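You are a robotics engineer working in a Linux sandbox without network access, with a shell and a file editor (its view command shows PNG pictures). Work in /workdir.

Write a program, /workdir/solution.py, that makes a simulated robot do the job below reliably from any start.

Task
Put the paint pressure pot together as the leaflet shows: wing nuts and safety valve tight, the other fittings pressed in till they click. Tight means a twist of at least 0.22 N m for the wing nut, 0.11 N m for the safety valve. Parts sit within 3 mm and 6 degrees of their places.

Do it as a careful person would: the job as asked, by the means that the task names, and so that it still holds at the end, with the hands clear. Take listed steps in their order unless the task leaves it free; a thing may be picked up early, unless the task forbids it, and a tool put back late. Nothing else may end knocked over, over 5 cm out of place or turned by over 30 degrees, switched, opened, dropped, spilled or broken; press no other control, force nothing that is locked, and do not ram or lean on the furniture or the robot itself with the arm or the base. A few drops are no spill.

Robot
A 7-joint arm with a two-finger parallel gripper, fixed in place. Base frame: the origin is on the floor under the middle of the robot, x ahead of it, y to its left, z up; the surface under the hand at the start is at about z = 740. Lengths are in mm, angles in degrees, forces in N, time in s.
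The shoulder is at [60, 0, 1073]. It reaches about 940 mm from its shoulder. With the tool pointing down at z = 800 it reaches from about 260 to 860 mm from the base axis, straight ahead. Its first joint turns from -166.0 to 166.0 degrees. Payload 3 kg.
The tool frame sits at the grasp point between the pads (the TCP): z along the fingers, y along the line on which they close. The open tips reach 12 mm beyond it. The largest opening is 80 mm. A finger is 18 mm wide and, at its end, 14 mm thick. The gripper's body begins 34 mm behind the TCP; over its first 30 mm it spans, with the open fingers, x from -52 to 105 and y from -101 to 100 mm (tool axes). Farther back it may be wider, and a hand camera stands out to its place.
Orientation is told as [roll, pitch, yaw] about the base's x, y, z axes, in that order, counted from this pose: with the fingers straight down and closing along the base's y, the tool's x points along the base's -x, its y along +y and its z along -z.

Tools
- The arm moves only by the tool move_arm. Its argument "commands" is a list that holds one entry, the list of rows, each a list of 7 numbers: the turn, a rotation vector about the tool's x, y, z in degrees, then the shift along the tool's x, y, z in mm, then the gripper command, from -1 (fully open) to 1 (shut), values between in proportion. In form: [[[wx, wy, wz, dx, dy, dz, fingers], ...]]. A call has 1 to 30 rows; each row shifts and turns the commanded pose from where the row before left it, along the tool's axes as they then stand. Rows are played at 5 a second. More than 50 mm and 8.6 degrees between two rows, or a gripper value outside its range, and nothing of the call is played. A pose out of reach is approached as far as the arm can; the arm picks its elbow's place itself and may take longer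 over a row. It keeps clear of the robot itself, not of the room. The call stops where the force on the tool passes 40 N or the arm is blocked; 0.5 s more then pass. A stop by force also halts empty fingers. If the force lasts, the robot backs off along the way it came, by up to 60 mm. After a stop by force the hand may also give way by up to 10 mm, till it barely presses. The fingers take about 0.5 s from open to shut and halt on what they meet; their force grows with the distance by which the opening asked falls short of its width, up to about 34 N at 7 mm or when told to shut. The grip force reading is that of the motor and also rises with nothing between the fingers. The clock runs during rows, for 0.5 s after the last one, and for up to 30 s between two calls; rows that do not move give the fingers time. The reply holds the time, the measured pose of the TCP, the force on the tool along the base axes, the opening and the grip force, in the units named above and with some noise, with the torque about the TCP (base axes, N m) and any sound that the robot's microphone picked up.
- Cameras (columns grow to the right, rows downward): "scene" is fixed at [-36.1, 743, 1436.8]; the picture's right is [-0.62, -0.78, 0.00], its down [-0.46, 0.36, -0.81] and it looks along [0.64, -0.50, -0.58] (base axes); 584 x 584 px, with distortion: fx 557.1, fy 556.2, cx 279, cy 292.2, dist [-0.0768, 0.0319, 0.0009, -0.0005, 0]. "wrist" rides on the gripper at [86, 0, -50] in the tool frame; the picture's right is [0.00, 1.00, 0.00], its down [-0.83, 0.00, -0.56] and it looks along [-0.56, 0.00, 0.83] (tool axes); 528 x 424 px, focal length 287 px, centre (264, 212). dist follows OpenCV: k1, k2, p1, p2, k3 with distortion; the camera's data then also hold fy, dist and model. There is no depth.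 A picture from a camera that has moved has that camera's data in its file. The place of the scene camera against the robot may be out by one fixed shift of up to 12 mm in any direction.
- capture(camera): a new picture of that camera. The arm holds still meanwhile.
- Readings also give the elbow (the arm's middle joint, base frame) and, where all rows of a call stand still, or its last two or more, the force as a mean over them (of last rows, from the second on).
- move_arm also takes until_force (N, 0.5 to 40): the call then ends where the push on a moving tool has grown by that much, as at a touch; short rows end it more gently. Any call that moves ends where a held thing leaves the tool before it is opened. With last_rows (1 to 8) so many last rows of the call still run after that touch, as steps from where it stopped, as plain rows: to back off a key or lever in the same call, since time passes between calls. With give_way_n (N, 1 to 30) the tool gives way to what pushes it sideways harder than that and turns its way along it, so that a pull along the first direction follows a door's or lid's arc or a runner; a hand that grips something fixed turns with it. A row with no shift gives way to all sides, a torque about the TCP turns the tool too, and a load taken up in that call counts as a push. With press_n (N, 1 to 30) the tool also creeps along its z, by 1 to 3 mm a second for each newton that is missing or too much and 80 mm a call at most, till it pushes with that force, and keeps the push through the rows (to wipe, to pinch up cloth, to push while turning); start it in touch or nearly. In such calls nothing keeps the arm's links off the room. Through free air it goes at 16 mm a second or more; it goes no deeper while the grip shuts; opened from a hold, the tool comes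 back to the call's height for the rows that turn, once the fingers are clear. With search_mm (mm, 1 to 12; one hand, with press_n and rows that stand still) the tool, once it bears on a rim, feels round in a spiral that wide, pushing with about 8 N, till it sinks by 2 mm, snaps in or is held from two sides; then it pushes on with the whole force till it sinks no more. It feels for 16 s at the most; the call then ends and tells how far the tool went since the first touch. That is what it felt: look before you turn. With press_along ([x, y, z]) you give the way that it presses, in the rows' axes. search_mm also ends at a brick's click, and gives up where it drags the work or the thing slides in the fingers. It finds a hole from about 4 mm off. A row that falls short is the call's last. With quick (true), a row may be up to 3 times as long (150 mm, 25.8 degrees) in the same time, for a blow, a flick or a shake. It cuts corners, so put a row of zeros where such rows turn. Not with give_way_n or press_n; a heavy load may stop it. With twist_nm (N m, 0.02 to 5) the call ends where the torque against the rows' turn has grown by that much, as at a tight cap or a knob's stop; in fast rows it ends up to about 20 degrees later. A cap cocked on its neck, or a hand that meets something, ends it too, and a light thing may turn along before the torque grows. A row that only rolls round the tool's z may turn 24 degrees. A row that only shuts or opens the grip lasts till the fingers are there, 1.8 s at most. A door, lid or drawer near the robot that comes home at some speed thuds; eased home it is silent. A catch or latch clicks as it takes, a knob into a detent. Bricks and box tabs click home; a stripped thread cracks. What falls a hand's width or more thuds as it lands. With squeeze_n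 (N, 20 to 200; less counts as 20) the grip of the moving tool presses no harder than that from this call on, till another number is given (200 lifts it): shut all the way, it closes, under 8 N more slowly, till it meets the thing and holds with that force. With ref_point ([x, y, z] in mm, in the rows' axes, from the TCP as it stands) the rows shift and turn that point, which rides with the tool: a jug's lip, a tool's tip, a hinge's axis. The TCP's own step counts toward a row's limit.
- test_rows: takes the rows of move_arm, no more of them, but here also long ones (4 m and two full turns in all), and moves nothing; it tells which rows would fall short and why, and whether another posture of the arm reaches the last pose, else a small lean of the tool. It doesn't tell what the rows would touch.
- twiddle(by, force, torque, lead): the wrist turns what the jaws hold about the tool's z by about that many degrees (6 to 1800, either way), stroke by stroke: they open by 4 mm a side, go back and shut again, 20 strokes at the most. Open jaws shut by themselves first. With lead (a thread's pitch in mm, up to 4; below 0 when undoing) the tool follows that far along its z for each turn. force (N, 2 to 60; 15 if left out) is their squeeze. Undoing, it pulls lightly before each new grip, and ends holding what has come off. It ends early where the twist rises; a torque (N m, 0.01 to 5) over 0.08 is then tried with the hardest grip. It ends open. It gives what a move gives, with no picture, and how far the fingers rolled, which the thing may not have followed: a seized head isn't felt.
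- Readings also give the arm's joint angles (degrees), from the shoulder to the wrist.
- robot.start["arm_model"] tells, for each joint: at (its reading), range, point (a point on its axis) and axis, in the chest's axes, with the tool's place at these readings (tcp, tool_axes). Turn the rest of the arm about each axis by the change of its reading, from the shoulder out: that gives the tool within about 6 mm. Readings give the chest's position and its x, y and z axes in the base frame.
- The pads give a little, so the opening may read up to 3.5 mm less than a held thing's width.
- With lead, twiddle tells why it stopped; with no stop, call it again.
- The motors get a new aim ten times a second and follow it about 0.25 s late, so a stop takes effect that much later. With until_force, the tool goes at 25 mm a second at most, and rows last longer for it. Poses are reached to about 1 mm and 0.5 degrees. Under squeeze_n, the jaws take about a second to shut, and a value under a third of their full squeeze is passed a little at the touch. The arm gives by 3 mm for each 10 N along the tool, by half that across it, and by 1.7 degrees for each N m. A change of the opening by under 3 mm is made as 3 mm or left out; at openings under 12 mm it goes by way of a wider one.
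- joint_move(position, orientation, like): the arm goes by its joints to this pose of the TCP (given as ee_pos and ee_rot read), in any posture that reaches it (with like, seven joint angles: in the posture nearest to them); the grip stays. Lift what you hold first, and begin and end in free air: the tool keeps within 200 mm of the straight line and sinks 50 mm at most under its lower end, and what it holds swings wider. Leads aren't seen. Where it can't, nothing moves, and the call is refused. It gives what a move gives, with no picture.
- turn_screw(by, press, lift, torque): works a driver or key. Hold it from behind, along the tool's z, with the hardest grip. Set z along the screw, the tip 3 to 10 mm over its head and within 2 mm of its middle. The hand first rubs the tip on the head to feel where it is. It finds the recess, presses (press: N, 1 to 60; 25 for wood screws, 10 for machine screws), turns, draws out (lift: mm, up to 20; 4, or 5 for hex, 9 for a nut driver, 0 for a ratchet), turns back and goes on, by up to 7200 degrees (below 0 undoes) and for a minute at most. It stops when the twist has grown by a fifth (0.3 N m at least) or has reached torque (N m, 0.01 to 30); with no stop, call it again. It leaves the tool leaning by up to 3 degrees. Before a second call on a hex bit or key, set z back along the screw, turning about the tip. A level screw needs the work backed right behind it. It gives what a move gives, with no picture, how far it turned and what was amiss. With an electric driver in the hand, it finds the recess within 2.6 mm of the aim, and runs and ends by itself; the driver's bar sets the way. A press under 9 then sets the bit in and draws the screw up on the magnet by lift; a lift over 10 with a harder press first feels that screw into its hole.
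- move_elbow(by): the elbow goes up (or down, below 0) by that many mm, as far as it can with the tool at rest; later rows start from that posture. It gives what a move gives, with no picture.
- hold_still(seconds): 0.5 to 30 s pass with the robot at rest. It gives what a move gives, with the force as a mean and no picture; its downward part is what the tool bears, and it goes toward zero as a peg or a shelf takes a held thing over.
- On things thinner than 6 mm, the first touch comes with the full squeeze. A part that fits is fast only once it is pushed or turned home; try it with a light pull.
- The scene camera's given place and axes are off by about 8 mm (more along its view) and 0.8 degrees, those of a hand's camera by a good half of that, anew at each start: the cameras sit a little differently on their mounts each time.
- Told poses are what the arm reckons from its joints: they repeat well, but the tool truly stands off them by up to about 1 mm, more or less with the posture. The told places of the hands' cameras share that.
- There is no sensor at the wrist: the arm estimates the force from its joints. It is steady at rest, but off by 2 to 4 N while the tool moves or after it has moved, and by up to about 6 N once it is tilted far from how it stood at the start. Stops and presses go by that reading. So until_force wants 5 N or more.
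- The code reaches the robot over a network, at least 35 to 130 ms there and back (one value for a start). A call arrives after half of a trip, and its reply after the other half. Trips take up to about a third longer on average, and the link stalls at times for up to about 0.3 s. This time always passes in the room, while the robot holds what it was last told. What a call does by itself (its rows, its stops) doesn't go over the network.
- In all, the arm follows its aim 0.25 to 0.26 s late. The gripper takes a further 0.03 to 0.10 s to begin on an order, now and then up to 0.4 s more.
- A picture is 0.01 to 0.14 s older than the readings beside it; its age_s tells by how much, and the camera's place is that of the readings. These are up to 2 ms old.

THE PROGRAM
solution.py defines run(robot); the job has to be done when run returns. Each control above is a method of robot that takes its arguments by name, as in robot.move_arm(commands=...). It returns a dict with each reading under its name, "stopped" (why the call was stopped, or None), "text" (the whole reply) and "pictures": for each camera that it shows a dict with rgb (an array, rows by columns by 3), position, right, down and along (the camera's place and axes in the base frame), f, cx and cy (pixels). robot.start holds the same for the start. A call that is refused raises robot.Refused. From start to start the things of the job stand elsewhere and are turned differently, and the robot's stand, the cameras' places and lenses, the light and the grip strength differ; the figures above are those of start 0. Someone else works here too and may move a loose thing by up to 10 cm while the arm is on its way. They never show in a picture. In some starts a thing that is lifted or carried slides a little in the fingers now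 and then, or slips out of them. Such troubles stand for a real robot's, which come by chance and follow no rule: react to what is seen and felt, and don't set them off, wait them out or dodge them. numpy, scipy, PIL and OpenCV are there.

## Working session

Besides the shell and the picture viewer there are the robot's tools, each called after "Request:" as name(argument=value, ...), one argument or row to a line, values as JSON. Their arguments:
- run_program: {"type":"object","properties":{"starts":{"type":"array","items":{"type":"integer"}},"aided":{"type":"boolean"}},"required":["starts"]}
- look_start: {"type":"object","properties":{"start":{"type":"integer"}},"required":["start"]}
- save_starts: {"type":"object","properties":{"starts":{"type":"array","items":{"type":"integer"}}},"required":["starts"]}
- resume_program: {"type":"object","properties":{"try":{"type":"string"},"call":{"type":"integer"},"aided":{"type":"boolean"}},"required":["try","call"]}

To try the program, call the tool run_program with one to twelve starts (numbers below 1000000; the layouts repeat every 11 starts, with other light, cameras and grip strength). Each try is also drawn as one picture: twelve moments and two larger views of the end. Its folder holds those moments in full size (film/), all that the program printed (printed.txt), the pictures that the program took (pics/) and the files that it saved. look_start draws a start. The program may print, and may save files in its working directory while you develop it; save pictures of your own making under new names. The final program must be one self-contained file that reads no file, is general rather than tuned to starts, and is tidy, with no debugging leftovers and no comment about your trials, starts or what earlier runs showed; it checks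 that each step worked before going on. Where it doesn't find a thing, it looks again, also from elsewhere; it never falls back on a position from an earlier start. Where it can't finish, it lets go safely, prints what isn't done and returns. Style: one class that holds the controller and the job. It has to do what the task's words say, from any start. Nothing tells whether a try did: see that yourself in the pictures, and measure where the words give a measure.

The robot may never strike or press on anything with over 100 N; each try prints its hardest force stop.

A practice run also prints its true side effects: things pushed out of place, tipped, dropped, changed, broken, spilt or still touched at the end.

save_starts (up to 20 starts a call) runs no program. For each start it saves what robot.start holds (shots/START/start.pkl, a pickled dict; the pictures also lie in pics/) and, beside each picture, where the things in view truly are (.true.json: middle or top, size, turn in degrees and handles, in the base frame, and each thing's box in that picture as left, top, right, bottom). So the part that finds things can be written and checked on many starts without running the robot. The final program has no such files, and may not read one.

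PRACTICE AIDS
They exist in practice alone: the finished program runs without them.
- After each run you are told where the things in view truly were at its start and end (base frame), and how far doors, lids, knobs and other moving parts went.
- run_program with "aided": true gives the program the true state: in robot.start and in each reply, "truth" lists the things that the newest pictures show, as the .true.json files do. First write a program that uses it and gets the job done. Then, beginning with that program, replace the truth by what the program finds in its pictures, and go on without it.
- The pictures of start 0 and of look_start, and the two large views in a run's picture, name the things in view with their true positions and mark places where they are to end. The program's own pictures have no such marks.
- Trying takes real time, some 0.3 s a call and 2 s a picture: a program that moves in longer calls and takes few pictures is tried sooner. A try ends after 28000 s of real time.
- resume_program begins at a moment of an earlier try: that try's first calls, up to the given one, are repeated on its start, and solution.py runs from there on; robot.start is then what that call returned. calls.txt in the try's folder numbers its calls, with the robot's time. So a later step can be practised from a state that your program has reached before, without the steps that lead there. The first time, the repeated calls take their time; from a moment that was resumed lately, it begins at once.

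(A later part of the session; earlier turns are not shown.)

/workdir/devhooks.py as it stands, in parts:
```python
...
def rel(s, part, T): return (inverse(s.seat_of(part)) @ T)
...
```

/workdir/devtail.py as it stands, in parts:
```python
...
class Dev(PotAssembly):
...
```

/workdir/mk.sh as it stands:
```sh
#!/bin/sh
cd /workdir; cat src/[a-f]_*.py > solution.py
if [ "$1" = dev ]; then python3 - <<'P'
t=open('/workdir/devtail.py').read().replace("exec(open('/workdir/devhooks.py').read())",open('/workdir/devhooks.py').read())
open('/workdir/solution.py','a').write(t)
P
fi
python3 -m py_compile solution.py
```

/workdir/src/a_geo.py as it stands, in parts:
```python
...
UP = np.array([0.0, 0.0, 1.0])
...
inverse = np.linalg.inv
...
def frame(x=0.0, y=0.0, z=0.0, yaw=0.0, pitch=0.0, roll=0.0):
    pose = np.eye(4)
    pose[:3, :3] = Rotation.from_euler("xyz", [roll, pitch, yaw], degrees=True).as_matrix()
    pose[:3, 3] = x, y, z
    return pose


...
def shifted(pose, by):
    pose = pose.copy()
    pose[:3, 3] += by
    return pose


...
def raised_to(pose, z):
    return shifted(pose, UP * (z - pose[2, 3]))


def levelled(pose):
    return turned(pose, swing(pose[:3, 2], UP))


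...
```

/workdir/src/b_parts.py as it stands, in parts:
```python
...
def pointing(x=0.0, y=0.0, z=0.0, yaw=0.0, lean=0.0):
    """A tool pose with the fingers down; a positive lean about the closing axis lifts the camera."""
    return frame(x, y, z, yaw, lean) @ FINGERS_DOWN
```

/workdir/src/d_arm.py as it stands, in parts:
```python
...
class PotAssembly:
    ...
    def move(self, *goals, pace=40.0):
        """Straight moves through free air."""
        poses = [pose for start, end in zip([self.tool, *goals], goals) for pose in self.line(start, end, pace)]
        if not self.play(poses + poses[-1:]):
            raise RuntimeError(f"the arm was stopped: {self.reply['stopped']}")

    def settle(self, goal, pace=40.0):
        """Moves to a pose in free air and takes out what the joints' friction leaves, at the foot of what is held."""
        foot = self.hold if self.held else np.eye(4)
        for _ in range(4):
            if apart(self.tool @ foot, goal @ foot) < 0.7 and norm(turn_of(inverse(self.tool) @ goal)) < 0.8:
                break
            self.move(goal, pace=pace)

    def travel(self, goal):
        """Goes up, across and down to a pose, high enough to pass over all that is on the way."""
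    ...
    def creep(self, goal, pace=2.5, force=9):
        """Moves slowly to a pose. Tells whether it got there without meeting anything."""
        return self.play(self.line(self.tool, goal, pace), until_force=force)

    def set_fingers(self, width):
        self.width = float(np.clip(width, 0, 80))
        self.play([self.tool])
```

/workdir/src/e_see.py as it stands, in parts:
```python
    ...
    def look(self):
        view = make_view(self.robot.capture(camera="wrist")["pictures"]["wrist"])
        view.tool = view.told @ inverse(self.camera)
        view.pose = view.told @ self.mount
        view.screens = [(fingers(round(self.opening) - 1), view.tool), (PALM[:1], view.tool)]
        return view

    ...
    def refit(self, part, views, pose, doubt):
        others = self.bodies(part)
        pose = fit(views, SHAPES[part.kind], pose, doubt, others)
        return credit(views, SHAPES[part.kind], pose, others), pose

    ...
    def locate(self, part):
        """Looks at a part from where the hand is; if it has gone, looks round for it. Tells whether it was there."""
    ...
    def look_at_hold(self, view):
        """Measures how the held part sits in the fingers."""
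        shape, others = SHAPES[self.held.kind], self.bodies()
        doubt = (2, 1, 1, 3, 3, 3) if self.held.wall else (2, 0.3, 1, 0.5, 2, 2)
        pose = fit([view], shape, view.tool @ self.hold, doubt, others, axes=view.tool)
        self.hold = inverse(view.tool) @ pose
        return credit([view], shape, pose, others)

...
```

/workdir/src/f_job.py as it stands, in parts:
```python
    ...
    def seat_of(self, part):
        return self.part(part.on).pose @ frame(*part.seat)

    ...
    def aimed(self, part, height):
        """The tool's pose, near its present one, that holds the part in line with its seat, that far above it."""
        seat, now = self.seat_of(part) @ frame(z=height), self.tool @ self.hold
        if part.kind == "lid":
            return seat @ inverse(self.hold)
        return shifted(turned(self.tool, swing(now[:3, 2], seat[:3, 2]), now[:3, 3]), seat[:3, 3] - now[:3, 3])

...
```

```bash
cd /workdir; f(){ awk -v a=$2 -v b=$3 '$1>=a && $1<=b && $1!="#"' $1 | sed -e 's/move //' -e "s/'twist_nm'/tw/" -e 's/\[[-0-9, ]*\] *\({\|$\)/\1/' -e 's/stopped in //' -e "s/'stopped': //"| cut -c1-190; }; f runs/023_start0/moves.txt 386 439; f runs/023_start0/moves.txt 132 153
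```

```text
386 2  t 837.4 [653.7, 146.7, 935.0] [0.4, 0.9, 47.6] F [-0.3, -1.3, -1.5] T [0.01, 0.2, -0.04] op 21.0 33.5 
387 5 {'until_force': 7} t 839.3 [652.9, 145.6, 924.9] [-0.1, 0.9, 47.5] F [-1.1, -3.6, -0.5] T [0.12, 0.28, 0.06] op 21.0 33.4 {'row 5: the force on the tool changed by as much as was asked
388 1  t 840.3 [653.3, 147.7, 924.8] [-0.1, 0.9, 47.5] F [0.9, -1.7, -0.9] T [0.07, 0.29, -0.07] op 29.0 0.1 
389 1  t 841.1 [653.3, 147.6, 924.8] [-0.1, 0.9, 47.5] F [1.0, -1.8, -1.1] T [0.08, 0.29, -0.06] op 34.0 0.0 
390 2  t 842.1 [652.9, 145.8, 922.2] [0.0, 0.1, 47.5] F [1.6, -1.2, -1.1] T [0.11, 0.34, -0.03] op 34.0 0.0 
391 8  t 844.3 [652.5, 145.8, 922.6] [-0.1, 0.1, -161.6] F [0.9, -0.9, -1.4] T [-0.01, 0.08, -0.05] op 34.0 0.0 
392 14 {tw: 0.35} t 847.9 [654.0, 144.6, 921.1] [0.1, -0.1, -81.8] F [5.6, -1.1, -0.7] T [-0.09, 0.47, -0.19] op 24.2 33.8 
393 12  t 851.5 [652.9, 145.8, 922.1] [0.0, -0.1, 159.0] F [1.0, -1.0, -1.3] T [0.01, 0.14, 0.05] op 34.2 0.1 
394 12 {tw: 0.35} t 854.7 [653.8, 145.6, 921.5] [0.1, 0.1, -80.8] F [5.9, 1.5, -1.9] T [-0.13, 0.2, -0.05] op 24.2 33.9 
395 12  t 858.2 [653.1, 145.9, 922.3] [0.2, 0.2, 159.6] F [0.5, -0.3, -1.1] T [0.03, 0.29, -0.08] op 34.2 0.0 
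396 12 {tw: 0.35} t 861.4 [653.8, 146.0, 921.3] [0.1, -0.1, -81.3] F [3.1, 1.8, -1.6] T [0.06, 0.2, -0.05] op 24.2 33.3 
397 12  t 864.6 [652.9, 146.0, 922.3] [0.1, 0.2, 159.2] F [-0.1, -0.4, -0.7] T [0.03, 0.13, -0.09] op 34.2 0.1 
398 12 {tw: 0.35} t 867.8 [653.7, 146.1, 921.2] [0.2, -0.2, -81.1] F [6.4, 1.0, -1.0] T [0.07, 0.22, -0.12] op 23.9 33.9 
399 12  t 871.4 [652.3, 145.2, 922.0] [0.2, 0.3, 159.2] F [0.6, -1.2, -1.4] T [0.07, 0.15, -0.15] op 34.0 0.0 
400 23 {tw: 0.35} t 874.5 [653.8, 146.3, 922.3] [0.0, 0.1, 81.4] F [0.7, -0.9, -1.2] T [0.02, 0.22, 0.04] op 23.9 33.9 {'row 9: the torque grew by the amount asked; the commanded pose is now
401 1  t 875.5 [653.8, 146.3, 922.4] [0.0, 0.2, 81.4] F [0.9, -1.0, -0.9] T [0.03, 0.22, 0.12] op 34.0 0.1 
402 2  t 876.5 [652.2, 146.1, 922.2] [0.0, 0.2, 81.4] F [0.5, -0.9, -1.0] T [0.11, 0.28, -0.05] op 34.0 0.0 
403 4  t 877.9 [652.5, 145.9, 921.1] [0.2, -0.1, 142.2] F [-0.2, -1.1, -2.1] T [0.06, 0.21, -0.08] op 34.0 0.1 
404 22 {tw: 0.35} t 880.3 [653.3, 146.8, 922.2] [-0.1, -0.3, 106.8] F [2.4, -2.8, -0.2] T [0.24, 0.19, 0.29] op 21.1 33.7 {'row 6: the torque grew by the amount asked; the commanded pose is 
405 1  t 881.3 [653.2, 147.1, 922.1] [-0.1, -0.3, 106.6] F [0.8, -2.2, -0.9] T [0.29, 0.16, 0.02] op 34.2 0.0 
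406 2  t 882.3 [652.6, 146.4, 921.8] [0.3, 0.0, 106.6] F [1.2, -1.4, -0.9] T [0.25, 0.24, -0.22] op 34.2 0.1 
407 2  t 883.3 [652.8, 146.4, 922.0] [0.3, 0.0, 106.6] F [1.1, -1.4, -1.0] T [0.24, 0.26, -0.23] op 34.2 0.1 
408 30 {tw: 0.35} t 884.7 [653.4, 146.6, 922.1] [0.3, 0.0, 106.6] F [1.7, -1.2, -1.3] T [0.16, 0.21, -0.03] op 21.1 34.0 {'row 2: the torque grew by the amount asked; the commanded pose is n
409 1  t 885.7 [653.4, 146.6, 922.1] [0.3, 0.0, 106.6] F [1.5, -1.3, -1.5] T [0.12, 0.25, -0.06] op 34.2 0.0 
410 2  t 886.7 [652.8, 145.8, 922.3] [0.3, 0.0, 106.6] F [1.3, -1.4, -1.6] T [0.27, 0.28, -0.03] op 34.2 0.1 
411 4  t 888.1 [652.8, 145.0, 921.9] [0.1, 0.0, 167.0] F [0.8, -0.5, -1.6] T [0.02, 0.12, -0.16] op 34.2 0.1 
412 24 {tw: 0.35} t 889.4 [652.7, 146.6, 921.9] [0.0, 0.0, 166.2] F [-0.2, 0.3, -0.3] T [0.05, 0.09, 0.25] op 21.1 34.1 {'row 3: the torque grew by the amount asked; the commanded pose is no
413 1  t 890.8 [652.7, 146.6, 921.9] [0.0, 0.0, 165.7] F [0.4, -0.6, -1.1] T [-0.05, 0.08, -0.05] op 34.2 0.0 
414 2  t 891.8 [653.5, 146.0, 922.0] [0.0, 0.0, 165.7] F [0.7, -0.3, -0.6] T [-0.11, 0.16, -0.13] op 34.2 0.1 
415 2  t 892.8 [651.9, 145.8, 921.8] [0.0, 0.0, 166.2] F [0.5, -0.7, -0.7] T [-0.04, 0.08, -0.14] op 34.2 0.1 
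416 2  t 893.8 [652.7, 145.1, 921.8] [0.0, 0.0, 166.2] F [0.3, -0.5, -0.8] T [-0.04, 0.07, -0.18] op 34.2 0.0 
417 2  t 894.8 [653.0, 146.9, 922.4] [0.0, 0.0, 166.2] F [0.5, -1.4, 0.2] T [-0.02, 0.04, -0.2] op 34.2 0.0 
418 2  t 895.8 [653.0, 146.8, 922.5] [0.0, 0.0, 166.2] F [0.3, -1.4, 0.3] T [-0.01, 0.01, -0.18] op 34.2 0.1 
419 30 {tw: 0.35} t 897.0 [652.8, 146.6, 922.5] [0.1, 0.0, 166.1] F [0.7, -1.1, -0.1] T [0.08, 0.12, -0.13] op 21.1 33.9 {'row 3: the torque grew by the amount asked; the commanded pose is n
420 1  t 898.0 [652.8, 146.6, 922.5] [0.1, 0.0, 166.1] F [1.4, -1.2, 0.1] T [0.08, 0.14, -0.23] op 34.2 0.1 
421 2  t 899.0 [652.8, 146.6, 922.5] [0.1, 0.0, 166.1] F [1.4, -1.1, -0.1] T [0.09, 0.12, -0.22] op 34.2 0.1 
422 2  t 900.0 [652.9, 145.2, 921.2] [0.1, 0.0, 166.1] F [0.7, -0.9, -0.7] T [-0.01, 0.15, -0.08] op 34.2 0.0 
423 2  t 901.0 [652.0, 145.8, 922.4] [0.1, 0.0, 166.1] F [1.1, -0.3, -1.0] T [-0.09, 0.2, -0.12] op 34.2 0.0 
424 2  t 902.0 [653.7, 145.8, 922.3] [-0.4, 0.2, 166.1] F [0.9, -1.0, -1.0] T [-0.07, 0.1, -0.05] op 34.2 0.2 
425 2  t 903.0 [653.7, 145.8, 922.3] [-0.4, 0.2, 166.1] F [0.9, -1.0, -1.0] T [-0.08, 0.1, -0.06] op 34.2 0.1 
426 24 {tw: 0.35} t 904.3 [653.5, 146.3, 921.7] [-0.3, 0.2, 165.0] F [-0.4, -0.7, -0.9] T [-0.02, 0.1, 0.01] op 21.1 33.5 {'row 3: the torque grew by the amount asked; the commanded pose is 
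427 1  t 905.3 [653.5, 146.3, 921.7] [-0.4, 0.2, 164.5] F [0.2, -0.7, -1.5] T [0.03, 0.09, -0.14] op 34.2 0.1 
428 2  t 906.3 [652.8, 145.6, 921.6] [0.1, 0.0, 165.0] F [0.5, -0.7, -1.2] T [-0.05, 0.24, -0.1] op 34.2 0.0 
429 2  t 907.3 [652.8, 145.6, 921.6] [0.1, 0.0, 165.0] F [0.7, -0.7, -1.2] T [-0.05, 0.24, -0.09] op 34.2 0.1 
430 30 {tw: 0.35} t 908.7 [653.0, 146.5, 921.6] [0.1, 0.0, 165.5] F [0.8, -0.3, -1.1] T [-0.03, 0.06, 0.02] op 21.1 33.9 {'row 2: the torque grew by the amount asked; the commanded pose is n
431 1  t 909.7 [653.0, 146.2, 921.5] [0.1, 0.0, 165.2] F [0.2, -1.0, -1.0] T [-0.06, 0.05, -0.19] op 34.2 0.0 
432 2  t 910.7 [653.0, 146.3, 921.5] [0.1, 0.0, 165.2] F [0.3, -0.9, -1.0] T [-0.08, 0.06, -0.17] op 34.2 0.1 
433 30 {tw: 0.35} t 911.9 [653.0, 146.5, 921.5] [0.1, 0.0, 165.7] F [1.0, -0.9, -0.5] T [0.12, 0.22, 0.08] op 21.1 34.1 {'row 3: the torque grew by the amount asked; the commanded pose is no
434 1  t 912.9 [653.0, 146.6, 921.5] [0.1, 0.0, 165.3] F [1.4, -1.6, -0.9] T [0.13, 0.29, -0.06] op 34.2 0.1 
435 2  t 913.9 [652.5, 145.6, 921.7] [0.1, 0.0, 165.7] F [0.6, -1.2, -1.0] T [0.07, 0.25, 0.01] op 34.2 0.0 
436 2  t 914.9 [652.3, 145.8, 922.8] [0.1, 0.0, 164.9] F [0.2, -1.2, -0.6] T [0.0, 0.09, 0.0] op 34.2 0.0 
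437 30 {tw: 0.35} t 916.3 [652.8, 146.5, 922.1] [0.0, 0.0, 165.5] F [0.4, -0.6, -0.8] T [-0.01, 0.03, 0.26] op 21.1 33.9 {'row 2: the torque grew by the amount asked; the commanded pose is n
438 1  t 917.3 [652.7, 146.5, 922.1] [0.0, 0.0, 165.0] F [-0.1, -0.8, -1.3] T [-0.06, 0.05, -0.01] op 34.2 0.0 
439 4  t 918.7 [652.9, 146.6, 977.1] [0.0, 0.0, 165.0] F [0.1, -0.5, -1.4] T [0.02, 0.06, -0.25] op 34.2 0.1 
132 11 {tw: 0.55} t 277.9 [646.5, 203.8, 912.8] [0.1, -0.2, -75.6] F [0.0, -0.5, -1.1] T [0.03, 0.06, 0.09] op 20.2 0.2 
133 11  t 281.0 [646.4, 203.6, 913.6] [0.2, 0.2, 141.7] F [-0.9, -1.8, -0.6] T [0.3, -0.03, 0.08] op 52.1 0.1 
134 11 {tw: 0.55} t 284.5 [646.6, 203.5, 913.3] [0.2, -0.1, -75.4] F [-1.0, 0.4, -0.9] T [0.15, -0.11, -0.02] op 19.9 0.0 
135 11  t 287.5 [646.9, 203.4, 913.7] [0.1, 0.3, 142.0] F [-0.1, -0.7, -1.4] T [0.02, 0.07, 0.05] op 51.9 0.1 
136 21 {tw: 0.55} t 292.5 [646.4, 203.7, 913.1] [0.1, -0.2, -76.0] F [0.6, -0.5, -0.9] T [0.04, 0.19, -0.07] op 20.2 1.0 
137 11  t 296.0 [646.2, 203.9, 913.8] [-0.1, 0.1, 141.4] F [-0.2, -0.8, -0.6] T [0.16, -0.03, -0.04] op 52.1 0.1 
138 21 {tw: 0.55} t 300.3 [646.5, 203.9, 912.9] [0.0, -0.3, -8.3] F [-0.2, -0.4, -1.7] T [0.07, 0.09, -0.04] op 23.0 0.1 {'row 16: the torque grew by the amount asked; the commanded pose is 
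139 1  t 301.3 [646.5, 203.6, 912.8] [0.0, -0.3, -8.7] F [-0.4, -0.4, -2.3] T [0.07, 0.03, 0.05] op 51.9 0.0 
140 2  t 302.3 [646.3, 203.8, 914.1] [0.0, -0.3, -8.7] F [-0.6, -0.3, -2.1] T [0.06, 0.03, -0.04] op 51.9 0.0 
141 2  t 303.3 [645.8, 203.1, 912.7] [0.2, 0.1, -8.1] F [-0.3, -1.2, -1.7] T [0.16, 0.24, 0.05] op 51.9 0.0 
142 2  t 304.3 [646.4, 203.7, 914.1] [-0.2, 0.4, -8.1] F [0.0, -1.4, -1.6] T [0.16, -0.01, 0.01] op 51.9 0.0 
143 2  t 305.3 [646.2, 203.6, 913.1] [0.0, -0.3, -8.6] F [0.0, -1.5, -0.9] T [0.2, 0.04, 0.06] op 51.9 0.1 
144 3  t 306.5 [645.8, 203.1, 913.3] [-0.1, -0.2, 29.2] F [0.6, -1.7, -1.1] T [0.06, 0.19, -0.05] op 51.9 0.1 
145 11 {tw: 0.55} t 308.8 [645.7, 203.5, 913.2] [0.1, -0.3, -27.0] F [0.3, -1.9, -0.7] T [0.29, 0.06, -0.11] op 29.7 0.1 {'row 8: the torque grew by the amount asked; the commanded pose is n
146 1  t 309.8 [645.8, 203.2, 913.2] [0.1, -0.3, -27.3] F [0.0, -2.1, -0.7] T [0.33, 0.02, -0.11] op 51.9 0.0 
147 11  t 312.6 [645.5, 203.2, 912.6] [0.3, 0.4, -169.4] F [-0.5, -0.2, -1.2] T [0.01, 0.0, -0.12] op 51.9 0.0 
148 26 {tw: 0.55} t 314.8 [645.4, 203.6, 912.6] [-0.2, 0.5, 144.3] F [-0.3, -1.6, -1.3] T [0.23, 0.12, 0.35] op 19.5 13.6 {'row 7: the torque grew by the amount asked; the commanded pose is 
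149 1  t 315.8 [645.4, 203.6, 912.7] [-0.1, 0.5, 143.7] F [-0.3, -1.5, -1.4] T [0.13, 0.12, -0.08] op 52.2 0.1 
150 2  t 316.8 [646.1, 203.1, 913.9] [-0.2, 0.0, 144.3] F [-0.3, -2.0, -1.6] T [0.2, 0.07, -0.07] op 52.2 0.0 
151 3  t 318.1 [645.8, 203.5, 913.9] [-0.1, 0.1, -178.6] F [0.4, -0.9, -0.9] T [0.1, 0.05, -0.16] op 52.2 0.1 
152 30 {tw: 0.55} t 322.2 [646.1, 203.7, 913.3] [-0.1, 0.0, 140.3] F [0.5, -1.5, -1.4] T [0.17, 0.11, 0.4] op 21.1 17.2 {'row 17: the torque grew by the amount asked; the commanded pose is n
153 1  t 323.2 [646.1, 203.7, 913.3] [-0.1, 0.0, 139.8] F [0.9, -1.5, -1.5] T [0.18, 0.12, -0.11] op 52.1 0.0 
```

View /workdir/runs/023_start0/film.png

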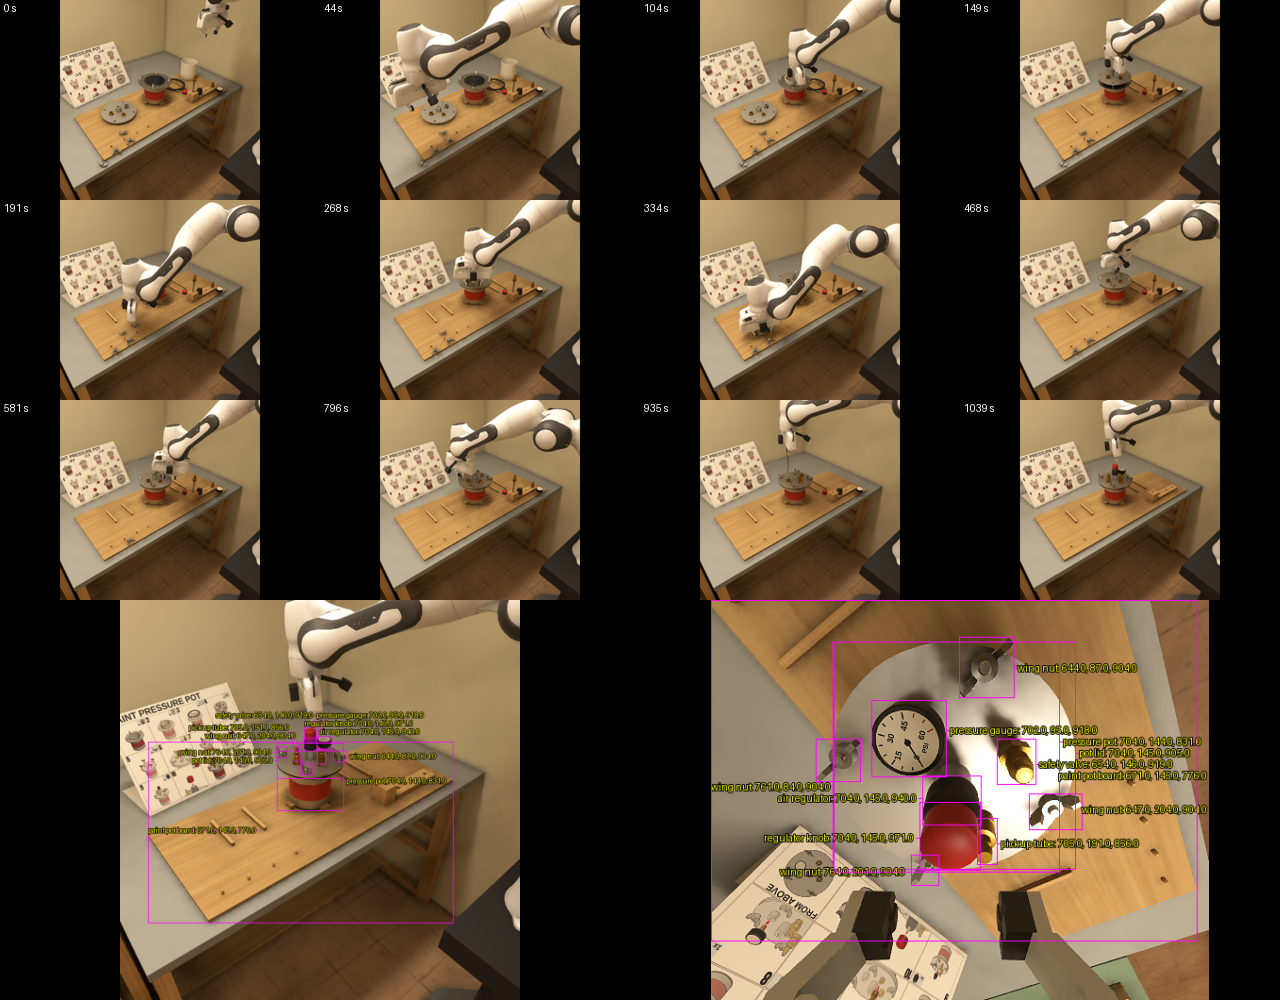

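```bash
cd /workdir
cp devhooks.py devhooks0.py
cat >> devhooks.py <<'E'
def dev_run(s):
    p = s.parts[0]
    def tell(tag):
        v = s.look(); t = [t for t in s.robot.truth if t['name']=='pot liner']
        print(tag, s.tool[:3,3], 'op', s.opening, s.reply['gripper_force'], s.reply['ft_force'], s.reply['stopped'], t and (t[0]['centre'], t[0]['tilt']))
        return v
    s.width = 55
    tool = p.pose @ pointing(0,0,122,0)
    s.travel(shifted(tool, UP*70)); s.locate(p)
    tool = levelled(p.pose) @ pointing(0,0,122,0)
    s.settle(shifted(tool, UP*20)); s.creep(tool); tell('in')
    s.set_fingers(80); tell('open')
    s.hold = inverse(s.tool) @ p.pose
    s.move(shifted(s.tool, UP*20), pace=10); tell('lift')
    goal = s.seat_of(p) @ frame(z=140, yaw=0) @ pointing(0,0,122,0)
    s.move(raised_to(s.tool, goal[2,3]), goal); v = tell('over')
    s.held = p; print(s.hold[:3,3]); p.wall=1; print(s.look_at_hold(v), s.hold[:3,3], s.hold[:3,2]); 
    s.settle(s.aimed(p, 132)); s.creep(s.aimed(p, 8), pace=5); s.creep(s.aimed(p, -2), pace=1.5, force=6); tell('down')
    s.held=None; s.set_fingers(60); tell('free')
    s.move(shifted(s.tool, UP*55)); v = tell('up')
    print(rel(s,p,s.refit(p,[v],s.seat_of(p),(2,2,2,1,1,1))[1])[:3,3])
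Dev.dev_run = dev_run
E
./mk.sh dev; cp devhooks0.py devhooks.py; echo /workdir/runs/023_start0/state0024.pkl > resume.txt
```

```text
(no output)
```

Request:
resume_program(
  try="023_start0",
  call=24,
  aided=true,
)

```text
start 0: the program ran to its end; ended at 63 s after 14 calls; force stops 1, the hardest at 49 N; side effects: pp liner is still touched; picture: runs/024_start0/film.png
truly, at the start (base frame, mm): pot liner middle [776.0, -227.0, 813.0], turned 46.0 degrees; lid gasket middle [746.0, -55.0, 766.0], turned -90.0 degrees; pot lid middle [721.0, 385.0, 782.0], turned -90.0 degrees; wing nut middle [496.0, 532.0, 760.0], turned -108.0 degrees; wing nut middle [507.0, 453.0, 760.0], turned -92.0 degrees; wing nut middle [572.0, 449.0, 760.0], turned 73.0 degrees; wing nut middle [483.0, 608.0, 748.0], turned 17.0 degrees; pickup tube middle [556.0, -25.0, 837.0], turned -90.0 degrees; air regulator middle [556.0, -90.0, 789.0], turned -90.0 degrees; regulator knob middle [635.0, -45.0, 763.0], turned 84.0 degrees; pressure gauge middle [493.0, -212.0, 773.0], turned -177.0 degrees; safety valve middle [556.0, -225.0, 785.0], turned -90.0 degrees; pressure pot middle [706.0, 145.0, 831.0], turned -90.0 degrees
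truly, at the end (base frame, mm): pot liner middle [709.0, 120.0, 978.0], turned 45.0 degrees; lid gasket middle [746.0, -55.0, 766.0], turned -90.0 degrees; pot lid middle [721.0, 385.0, 782.0], turned -90.0 degrees; wing nut middle [497.0, 535.0, 760.0], turned -108.0 degrees; wing nut middle [507.0, 455.0, 760.0], turned -92.0 degrees; wing nut middle [573.0, 451.0, 760.0], turned 73.0 degrees; wing nut middle [483.0, 608.0, 748.0], turned 17.0 degrees; pickup tube middle [556.0, -25.0, 837.0], turned -90.0 degrees; air regulator middle [556.0, -90.0, 789.0], turned -90.0 degrees; regulator knob middle [635.0, -45.0, 763.0], turned 84.0 degrees; pressure gauge middle [493.0, -212.0, 773.0], turned -177.0 degrees; safety valve middle [556.0, -225.0, 785.0], turned -90.0 degrees; pressure pot middle [708.0, 163.0, 843.0], turned -89.0 degrees; paint pot board middle [671.0, 145.0, 776.0], turned -90.0 degrees
in [ 774.4 -226.2  874.7] op 55.0 0.1 [-0.1, -0.8, -1.0] None ([776.0, -227.0, 813.0], 0)
open [ 774.4 -226.2  874.5] op 77.7 0.1 [-0.1, -0.9, -1.3] None ([776.0, -227.0, 813.0], 0)
lift [ 774.3 -226.3  893.8] op 77.7 0.1 [-0.5, -1.2, -2.2] None ([776.0, -227.0, 833.0], 0)
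over [ 706.8  132.6 1036.9] op 77.1 0.0 [0.2, -22.8, 26.7] None ([708.0, 122.0, 978.0], 10)
[  0.2  -0.6 122.9]
0.470620634780348 [ -0.7  -7.7 121.6] [-0.   0.1 -1. ]
Traceback (most recent call last):
  File "solution.py", line 1215, in run
    try: job.dev_run()
         ~~~~~~~~~~~^^
  File "solution.py", line 1203, in dev_run
    s.settle(s.aimed(p, 132)); s.creep(s.aimed(p, 8), pace=5); s.creep(s.aimed(p, -2), pace=1.5, force=6); tell('down')
    ~~~~~~~~^^^^^^^^^^^^^^^^^
  File "solution.py", line 701, in settle
    self.move(goal, pace=pace)
    ~~~~~~~~~^^^^^^^^^^^^^^^^^
  File "solution.py", line 693, in move
    raise RuntimeError(f"the arm was stopped: {self.reply['stopped']}")
RuntimeError: the arm was stopped: stopped in row 2: the force on the tool passed its limit at 49 N (the readings are from after the stop); the commanded pose is now the measured one
Traceback (most recent call last):
  File "solution.py", line 1215, in run
    try: job.dev_run()
         ~~~~~~~~~~~^^
  File "solution.py", line 1203, in dev_run
    s.settle(s.aimed(p, 132)); s.creep(s.aimed(p, 8), pace=5); s.creep(s.aimed(p, -2), pace=1.5, force=6); tell('down')
    ~~~~~~~~^^^^^^^^^^^^^^^^^
  File "solution.py", line 701, in settle
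    self.move(goal, pace=pace)
    ~~~~~~~~~^^^^^^^^^^^^^^^^^
  File "solution.py", line 693, in move
    raise RuntimeError(f"the arm was stopped: {self.reply['stopped']}")
RuntimeError: the arm was stopped: stopped in row 2: the force on the tool passed its limit at 49 N (the readings are from after the stop); the commanded pose is now the measured one
```

```bash
cd /workdir; cat >> devhooks.py <<'E'
def dev_run(s):
    p = s.parts[0]
    def tell(tag):
        v = s.look(); t = [t for t in s.robot.truth if t['name']=='pot liner']
        print(tag, s.tool[:3,3], 'op', s.opening, s.reply['gripper_force'], s.reply['ft_force'], s.reply['stopped'], t and (t[0]['centre'], t[0]['tilt']))
        return v
    s.width = 55
    tool = p.pose @ pointing(0,0,122,0)
    s.travel(shifted(tool, UP*70)); s.locate(p)
    tool = levelled(p.pose) @ pointing(0,0,122,0)
    s.settle(shifted(tool, UP*20)); s.creep(tool); tell('in')
    s.set_fingers(80); tell('open')
    s.hold = inverse(s.tool) @ p.pose; s.held = p
    s.move(shifted(s.tool, UP*20), pace=10); tell('lift')
    goal = s.seat_of(p) @ frame(z=140, yaw=0) @ pointing(0,0,122,0)
    s.travel(goal); v = tell('over')
    print(s.hold[:3,3]); p.wall=1; print(s.look_at_hold(v), s.hold[:3,3], s.hold[:3,2]); 
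    s.settle(s.aimed(p, 132)); s.creep(s.aimed(p, 8), pace=5);  tell('near'); s.creep(s.aimed(p, -2), pace=1.5, force=6); tell('down')
    s.held=None; s.set_fingers(60); tell('free')
    s.move(shifted(s.tool, UP*55)); v = tell('up')
    print(rel(s,p,s.refit(p,[v],s.seat_of(p),(2,2,2,1,1,1))[1])[:3,3])
Dev.dev_run = dev_run
E
./mk.sh dev; cp devhooks0.py devhooks.py
```

```text
(no output)
```

Request:
resume_program(
  try="023_start0",
  call=24,
  aided=true,
)

```text
start 0: the program ran to its end; ended at 75 s after 22 calls; force stops 0; side effects: none; picture: runs/025_start0/film.png
truly, at the start (base frame, mm): pot liner middle [776.0, -227.0, 813.0], turned 46.0 degrees; lid gasket middle [746.0, -55.0, 766.0], turned -90.0 degrees; pot lid middle [721.0, 385.0, 782.0], turned -90.0 degrees; wing nut middle [496.0, 532.0, 760.0], turned -108.0 degrees; wing nut middle [507.0, 453.0, 760.0], turned -92.0 degrees; wing nut middle [572.0, 449.0, 760.0], turned 73.0 degrees; wing nut middle [483.0, 608.0, 748.0], turned 17.0 degrees; pickup tube middle [556.0, -25.0, 837.0], turned -90.0 degrees; air regulator middle [556.0, -90.0, 789.0], turned -90.0 degrees; regulator knob middle [635.0, -45.0, 763.0], turned 84.0 degrees; pressure gauge middle [493.0, -212.0, 773.0], turned -177.0 degrees; safety valve middle [556.0, -225.0, 785.0], turned -90.0 degrees; pressure pot middle [706.0, 145.0, 831.0], turned -90.0 degrees
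truly, at the end (base frame, mm): pot liner middle [706.0, 146.0, 818.0], turned 46.0 degrees; lid gasket middle [746.0, -55.0, 766.0], turned -90.0 degrees; pot lid middle [721.0, 385.0, 782.0], turned -90.0 degrees; wing nut middle [497.0, 535.0, 760.0], turned -108.0 degrees; wing nut middle [507.0, 450.0, 760.0], turned -92.0 degrees; wing nut middle [573.0, 451.0, 760.0], turned 73.0 degrees; wing nut middle [483.0, 608.0, 748.0], turned 17.0 degrees; pickup tube middle [556.0, -25.0, 837.0], turned -90.0 degrees; air regulator middle [556.0, -90.0, 789.0], turned -90.0 degrees; regulator knob middle [635.0, -45.0, 763.0], turned 84.0 degrees; pressure gauge middle [493.0, -212.0, 773.0], turned -177.0 degrees; safety valve middle [556.0, -225.0, 785.0], turned -90.0 degrees; pressure pot middle [706.0, 145.0, 831.0], turned -90.0 degrees; paint pot board middle [671.0, 145.0, 776.0], turned -90.0 degrees; leaflet middle [1054.0, 362.0, 873.0], turned -83.0 degrees
in [ 774.9 -226.2  873.8] op 55.0 0.1 [0.8, -2.0, -1.5] None ([776.0, -227.0, 813.0], 0)
open [ 774.9 -226.2  873.8] op 77.8 0.1 [0.9, -2.3, -1.4] None ([776.0, -227.0, 813.0], 0)
lift [ 774.5 -225.9  893.6] op 77.7 0.0 [-0.6, -0.8, -2.6] None ([775.0, -226.0, 833.0], 0)
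over [ 704.1  145.3 1018.6] op 77.7 0.1 [-0.4, -1.2, -2.4] None ([705.0, 145.0, 958.0], 1)
[  0.6  -1.1 122.2]
0.7576239564610552 [  0.6  -1.5 122. ] [-0.  0. -1.]
near [705.2 145.4 885.9] op 77.7 0.0 [0.2, -1.4, -2.1] None ([706.0, 145.0, 825.0], 0)
down [704.5 145.8 878.8] op 77.7 0.0 [-2.0, -1.0, 1.4] None ([706.0, 146.0, 818.0], 0)
free [704.5 145.7 876.7] op 60.1 0.0 [0.1, -1.9, -0.5] None ([706.0, 146.0, 818.0], 0)
up [704.3 145.6 932. ] op 60.1 0.0 [-0.6, -0.7, -1.8] None ([706.0, 146.0, 818.0], 0)
[-0.4  1.  -0.4]
```

```bash
cd /workdir; grep -o "'heard': '[^']*'" runs/023_start0/moves.txt | sort | uniq -c; grep -n heard runs/023_start0/moves.txt | cut -c1-120; cat t8.py | head -60; cat truth.py
```

```text
      4 'heard': 'snap'
632:455 move 10 {'press_n': 21} t 948.1 [704.2, 189.6, 921.7] [0.0, 0.1, 63.0] F [-3.4, -6.4, 20.9] T [0.04, 0.19, 0.14]
665:472 move 10 {'press_n': 21} t 975.9 [701.4, 94.1, 932.7] [-0.1, -0.4, 53.4] F [-0.5, -4.3, 20.1] T [0.04, 0.41, 0.04
700:492 move 10 {'press_n': 21} t 1004.6 [703.4, 144.7, 942.2] [0.1, 0.0, 58.5] F [-3.0, -4.4, 20.8] T [0.0, 0.45, 0.17]
734:510 move 10 {'press_n': 21} t 1034.7 [702.7, 143.6, 977.5] [-0.6, 5.4, 58.2] F [-1.8, 1.1, 20.3] T [-0.02, 0.12, 0.0
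from dv import *
ims=[];lab=[]
for run,ly,n in (('7',1,8),('4',0,3),('5',1,5),('10',0,2)):
    V,B=dataset('runs/019_start'+run); S=V[8:12]
    tr=[t for v in V[:12] for t in v.truth]
    oth=[(SHAPES['pot'],B),(BOARD+STANDS,B)]+[(SHAPES[k],B@frame(*h)) for k,h in HOLDERS.items()]
    for k in('liner','gauge','knob'): oth.append((SHAPES[k],truepose(k,[t for t in tr if t['name']==NAMES[k]][0])))
    F=search(S,'nut',resting_poses('nut',ly),B,B[:3,3],600,oth,14)[:n]
    if run=='7': F=F[3:6]+[(0,truepose('nut',[t for t in tr if 'wing' in t['name'] and t['centre'][2]<755][0]))]
    if run=='5': F=F[3:5]
    for c,T in F:
        v=max(S,key=lambda v:support(v,SHAPES['nut'],T,oth)[1]/apart(v.pose,T))
        ims+=[plain(v,T[:3,3],150,4),overlay(v,[(SHAPES['nut'],T)],4,(T[:3,3],150))]; lab+=['%s %.2f %s'%(run,c,place(inverse(B),T[:3,3]).round()),'%.2f %.2f'%support(v,SHAPES['nut'],T,oth)]
sheet(ims,6,labels=lab)
import json,glob,numpy as np
def layout(n):
    """all things of a layout, merged over saved starts"""
    out=[]
    for k in range(n%11,31,11):
        for f in glob.glob(f'/workdir/shots/{k}/pics/*.true.json'):
            for t in json.load(open(f))['things']:
                if not any(o['name']==t['name'] and np.linalg.norm(np.subtract(o['centre'],t['centre']))<8 for o in out): out.append(t)
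    return out
def board(n):
    T=layout(n); l=[t for t in T if t['name']=='pot lid'][0]; a=np.radians(l['yaw']+90); M=np.array([[np.cos(a),-np.sin(a)],[np.sin(a),np.cos(a)]])
    return np.array(l['centre'][:2])-M@[15,240],l['yaw']+90,M
```

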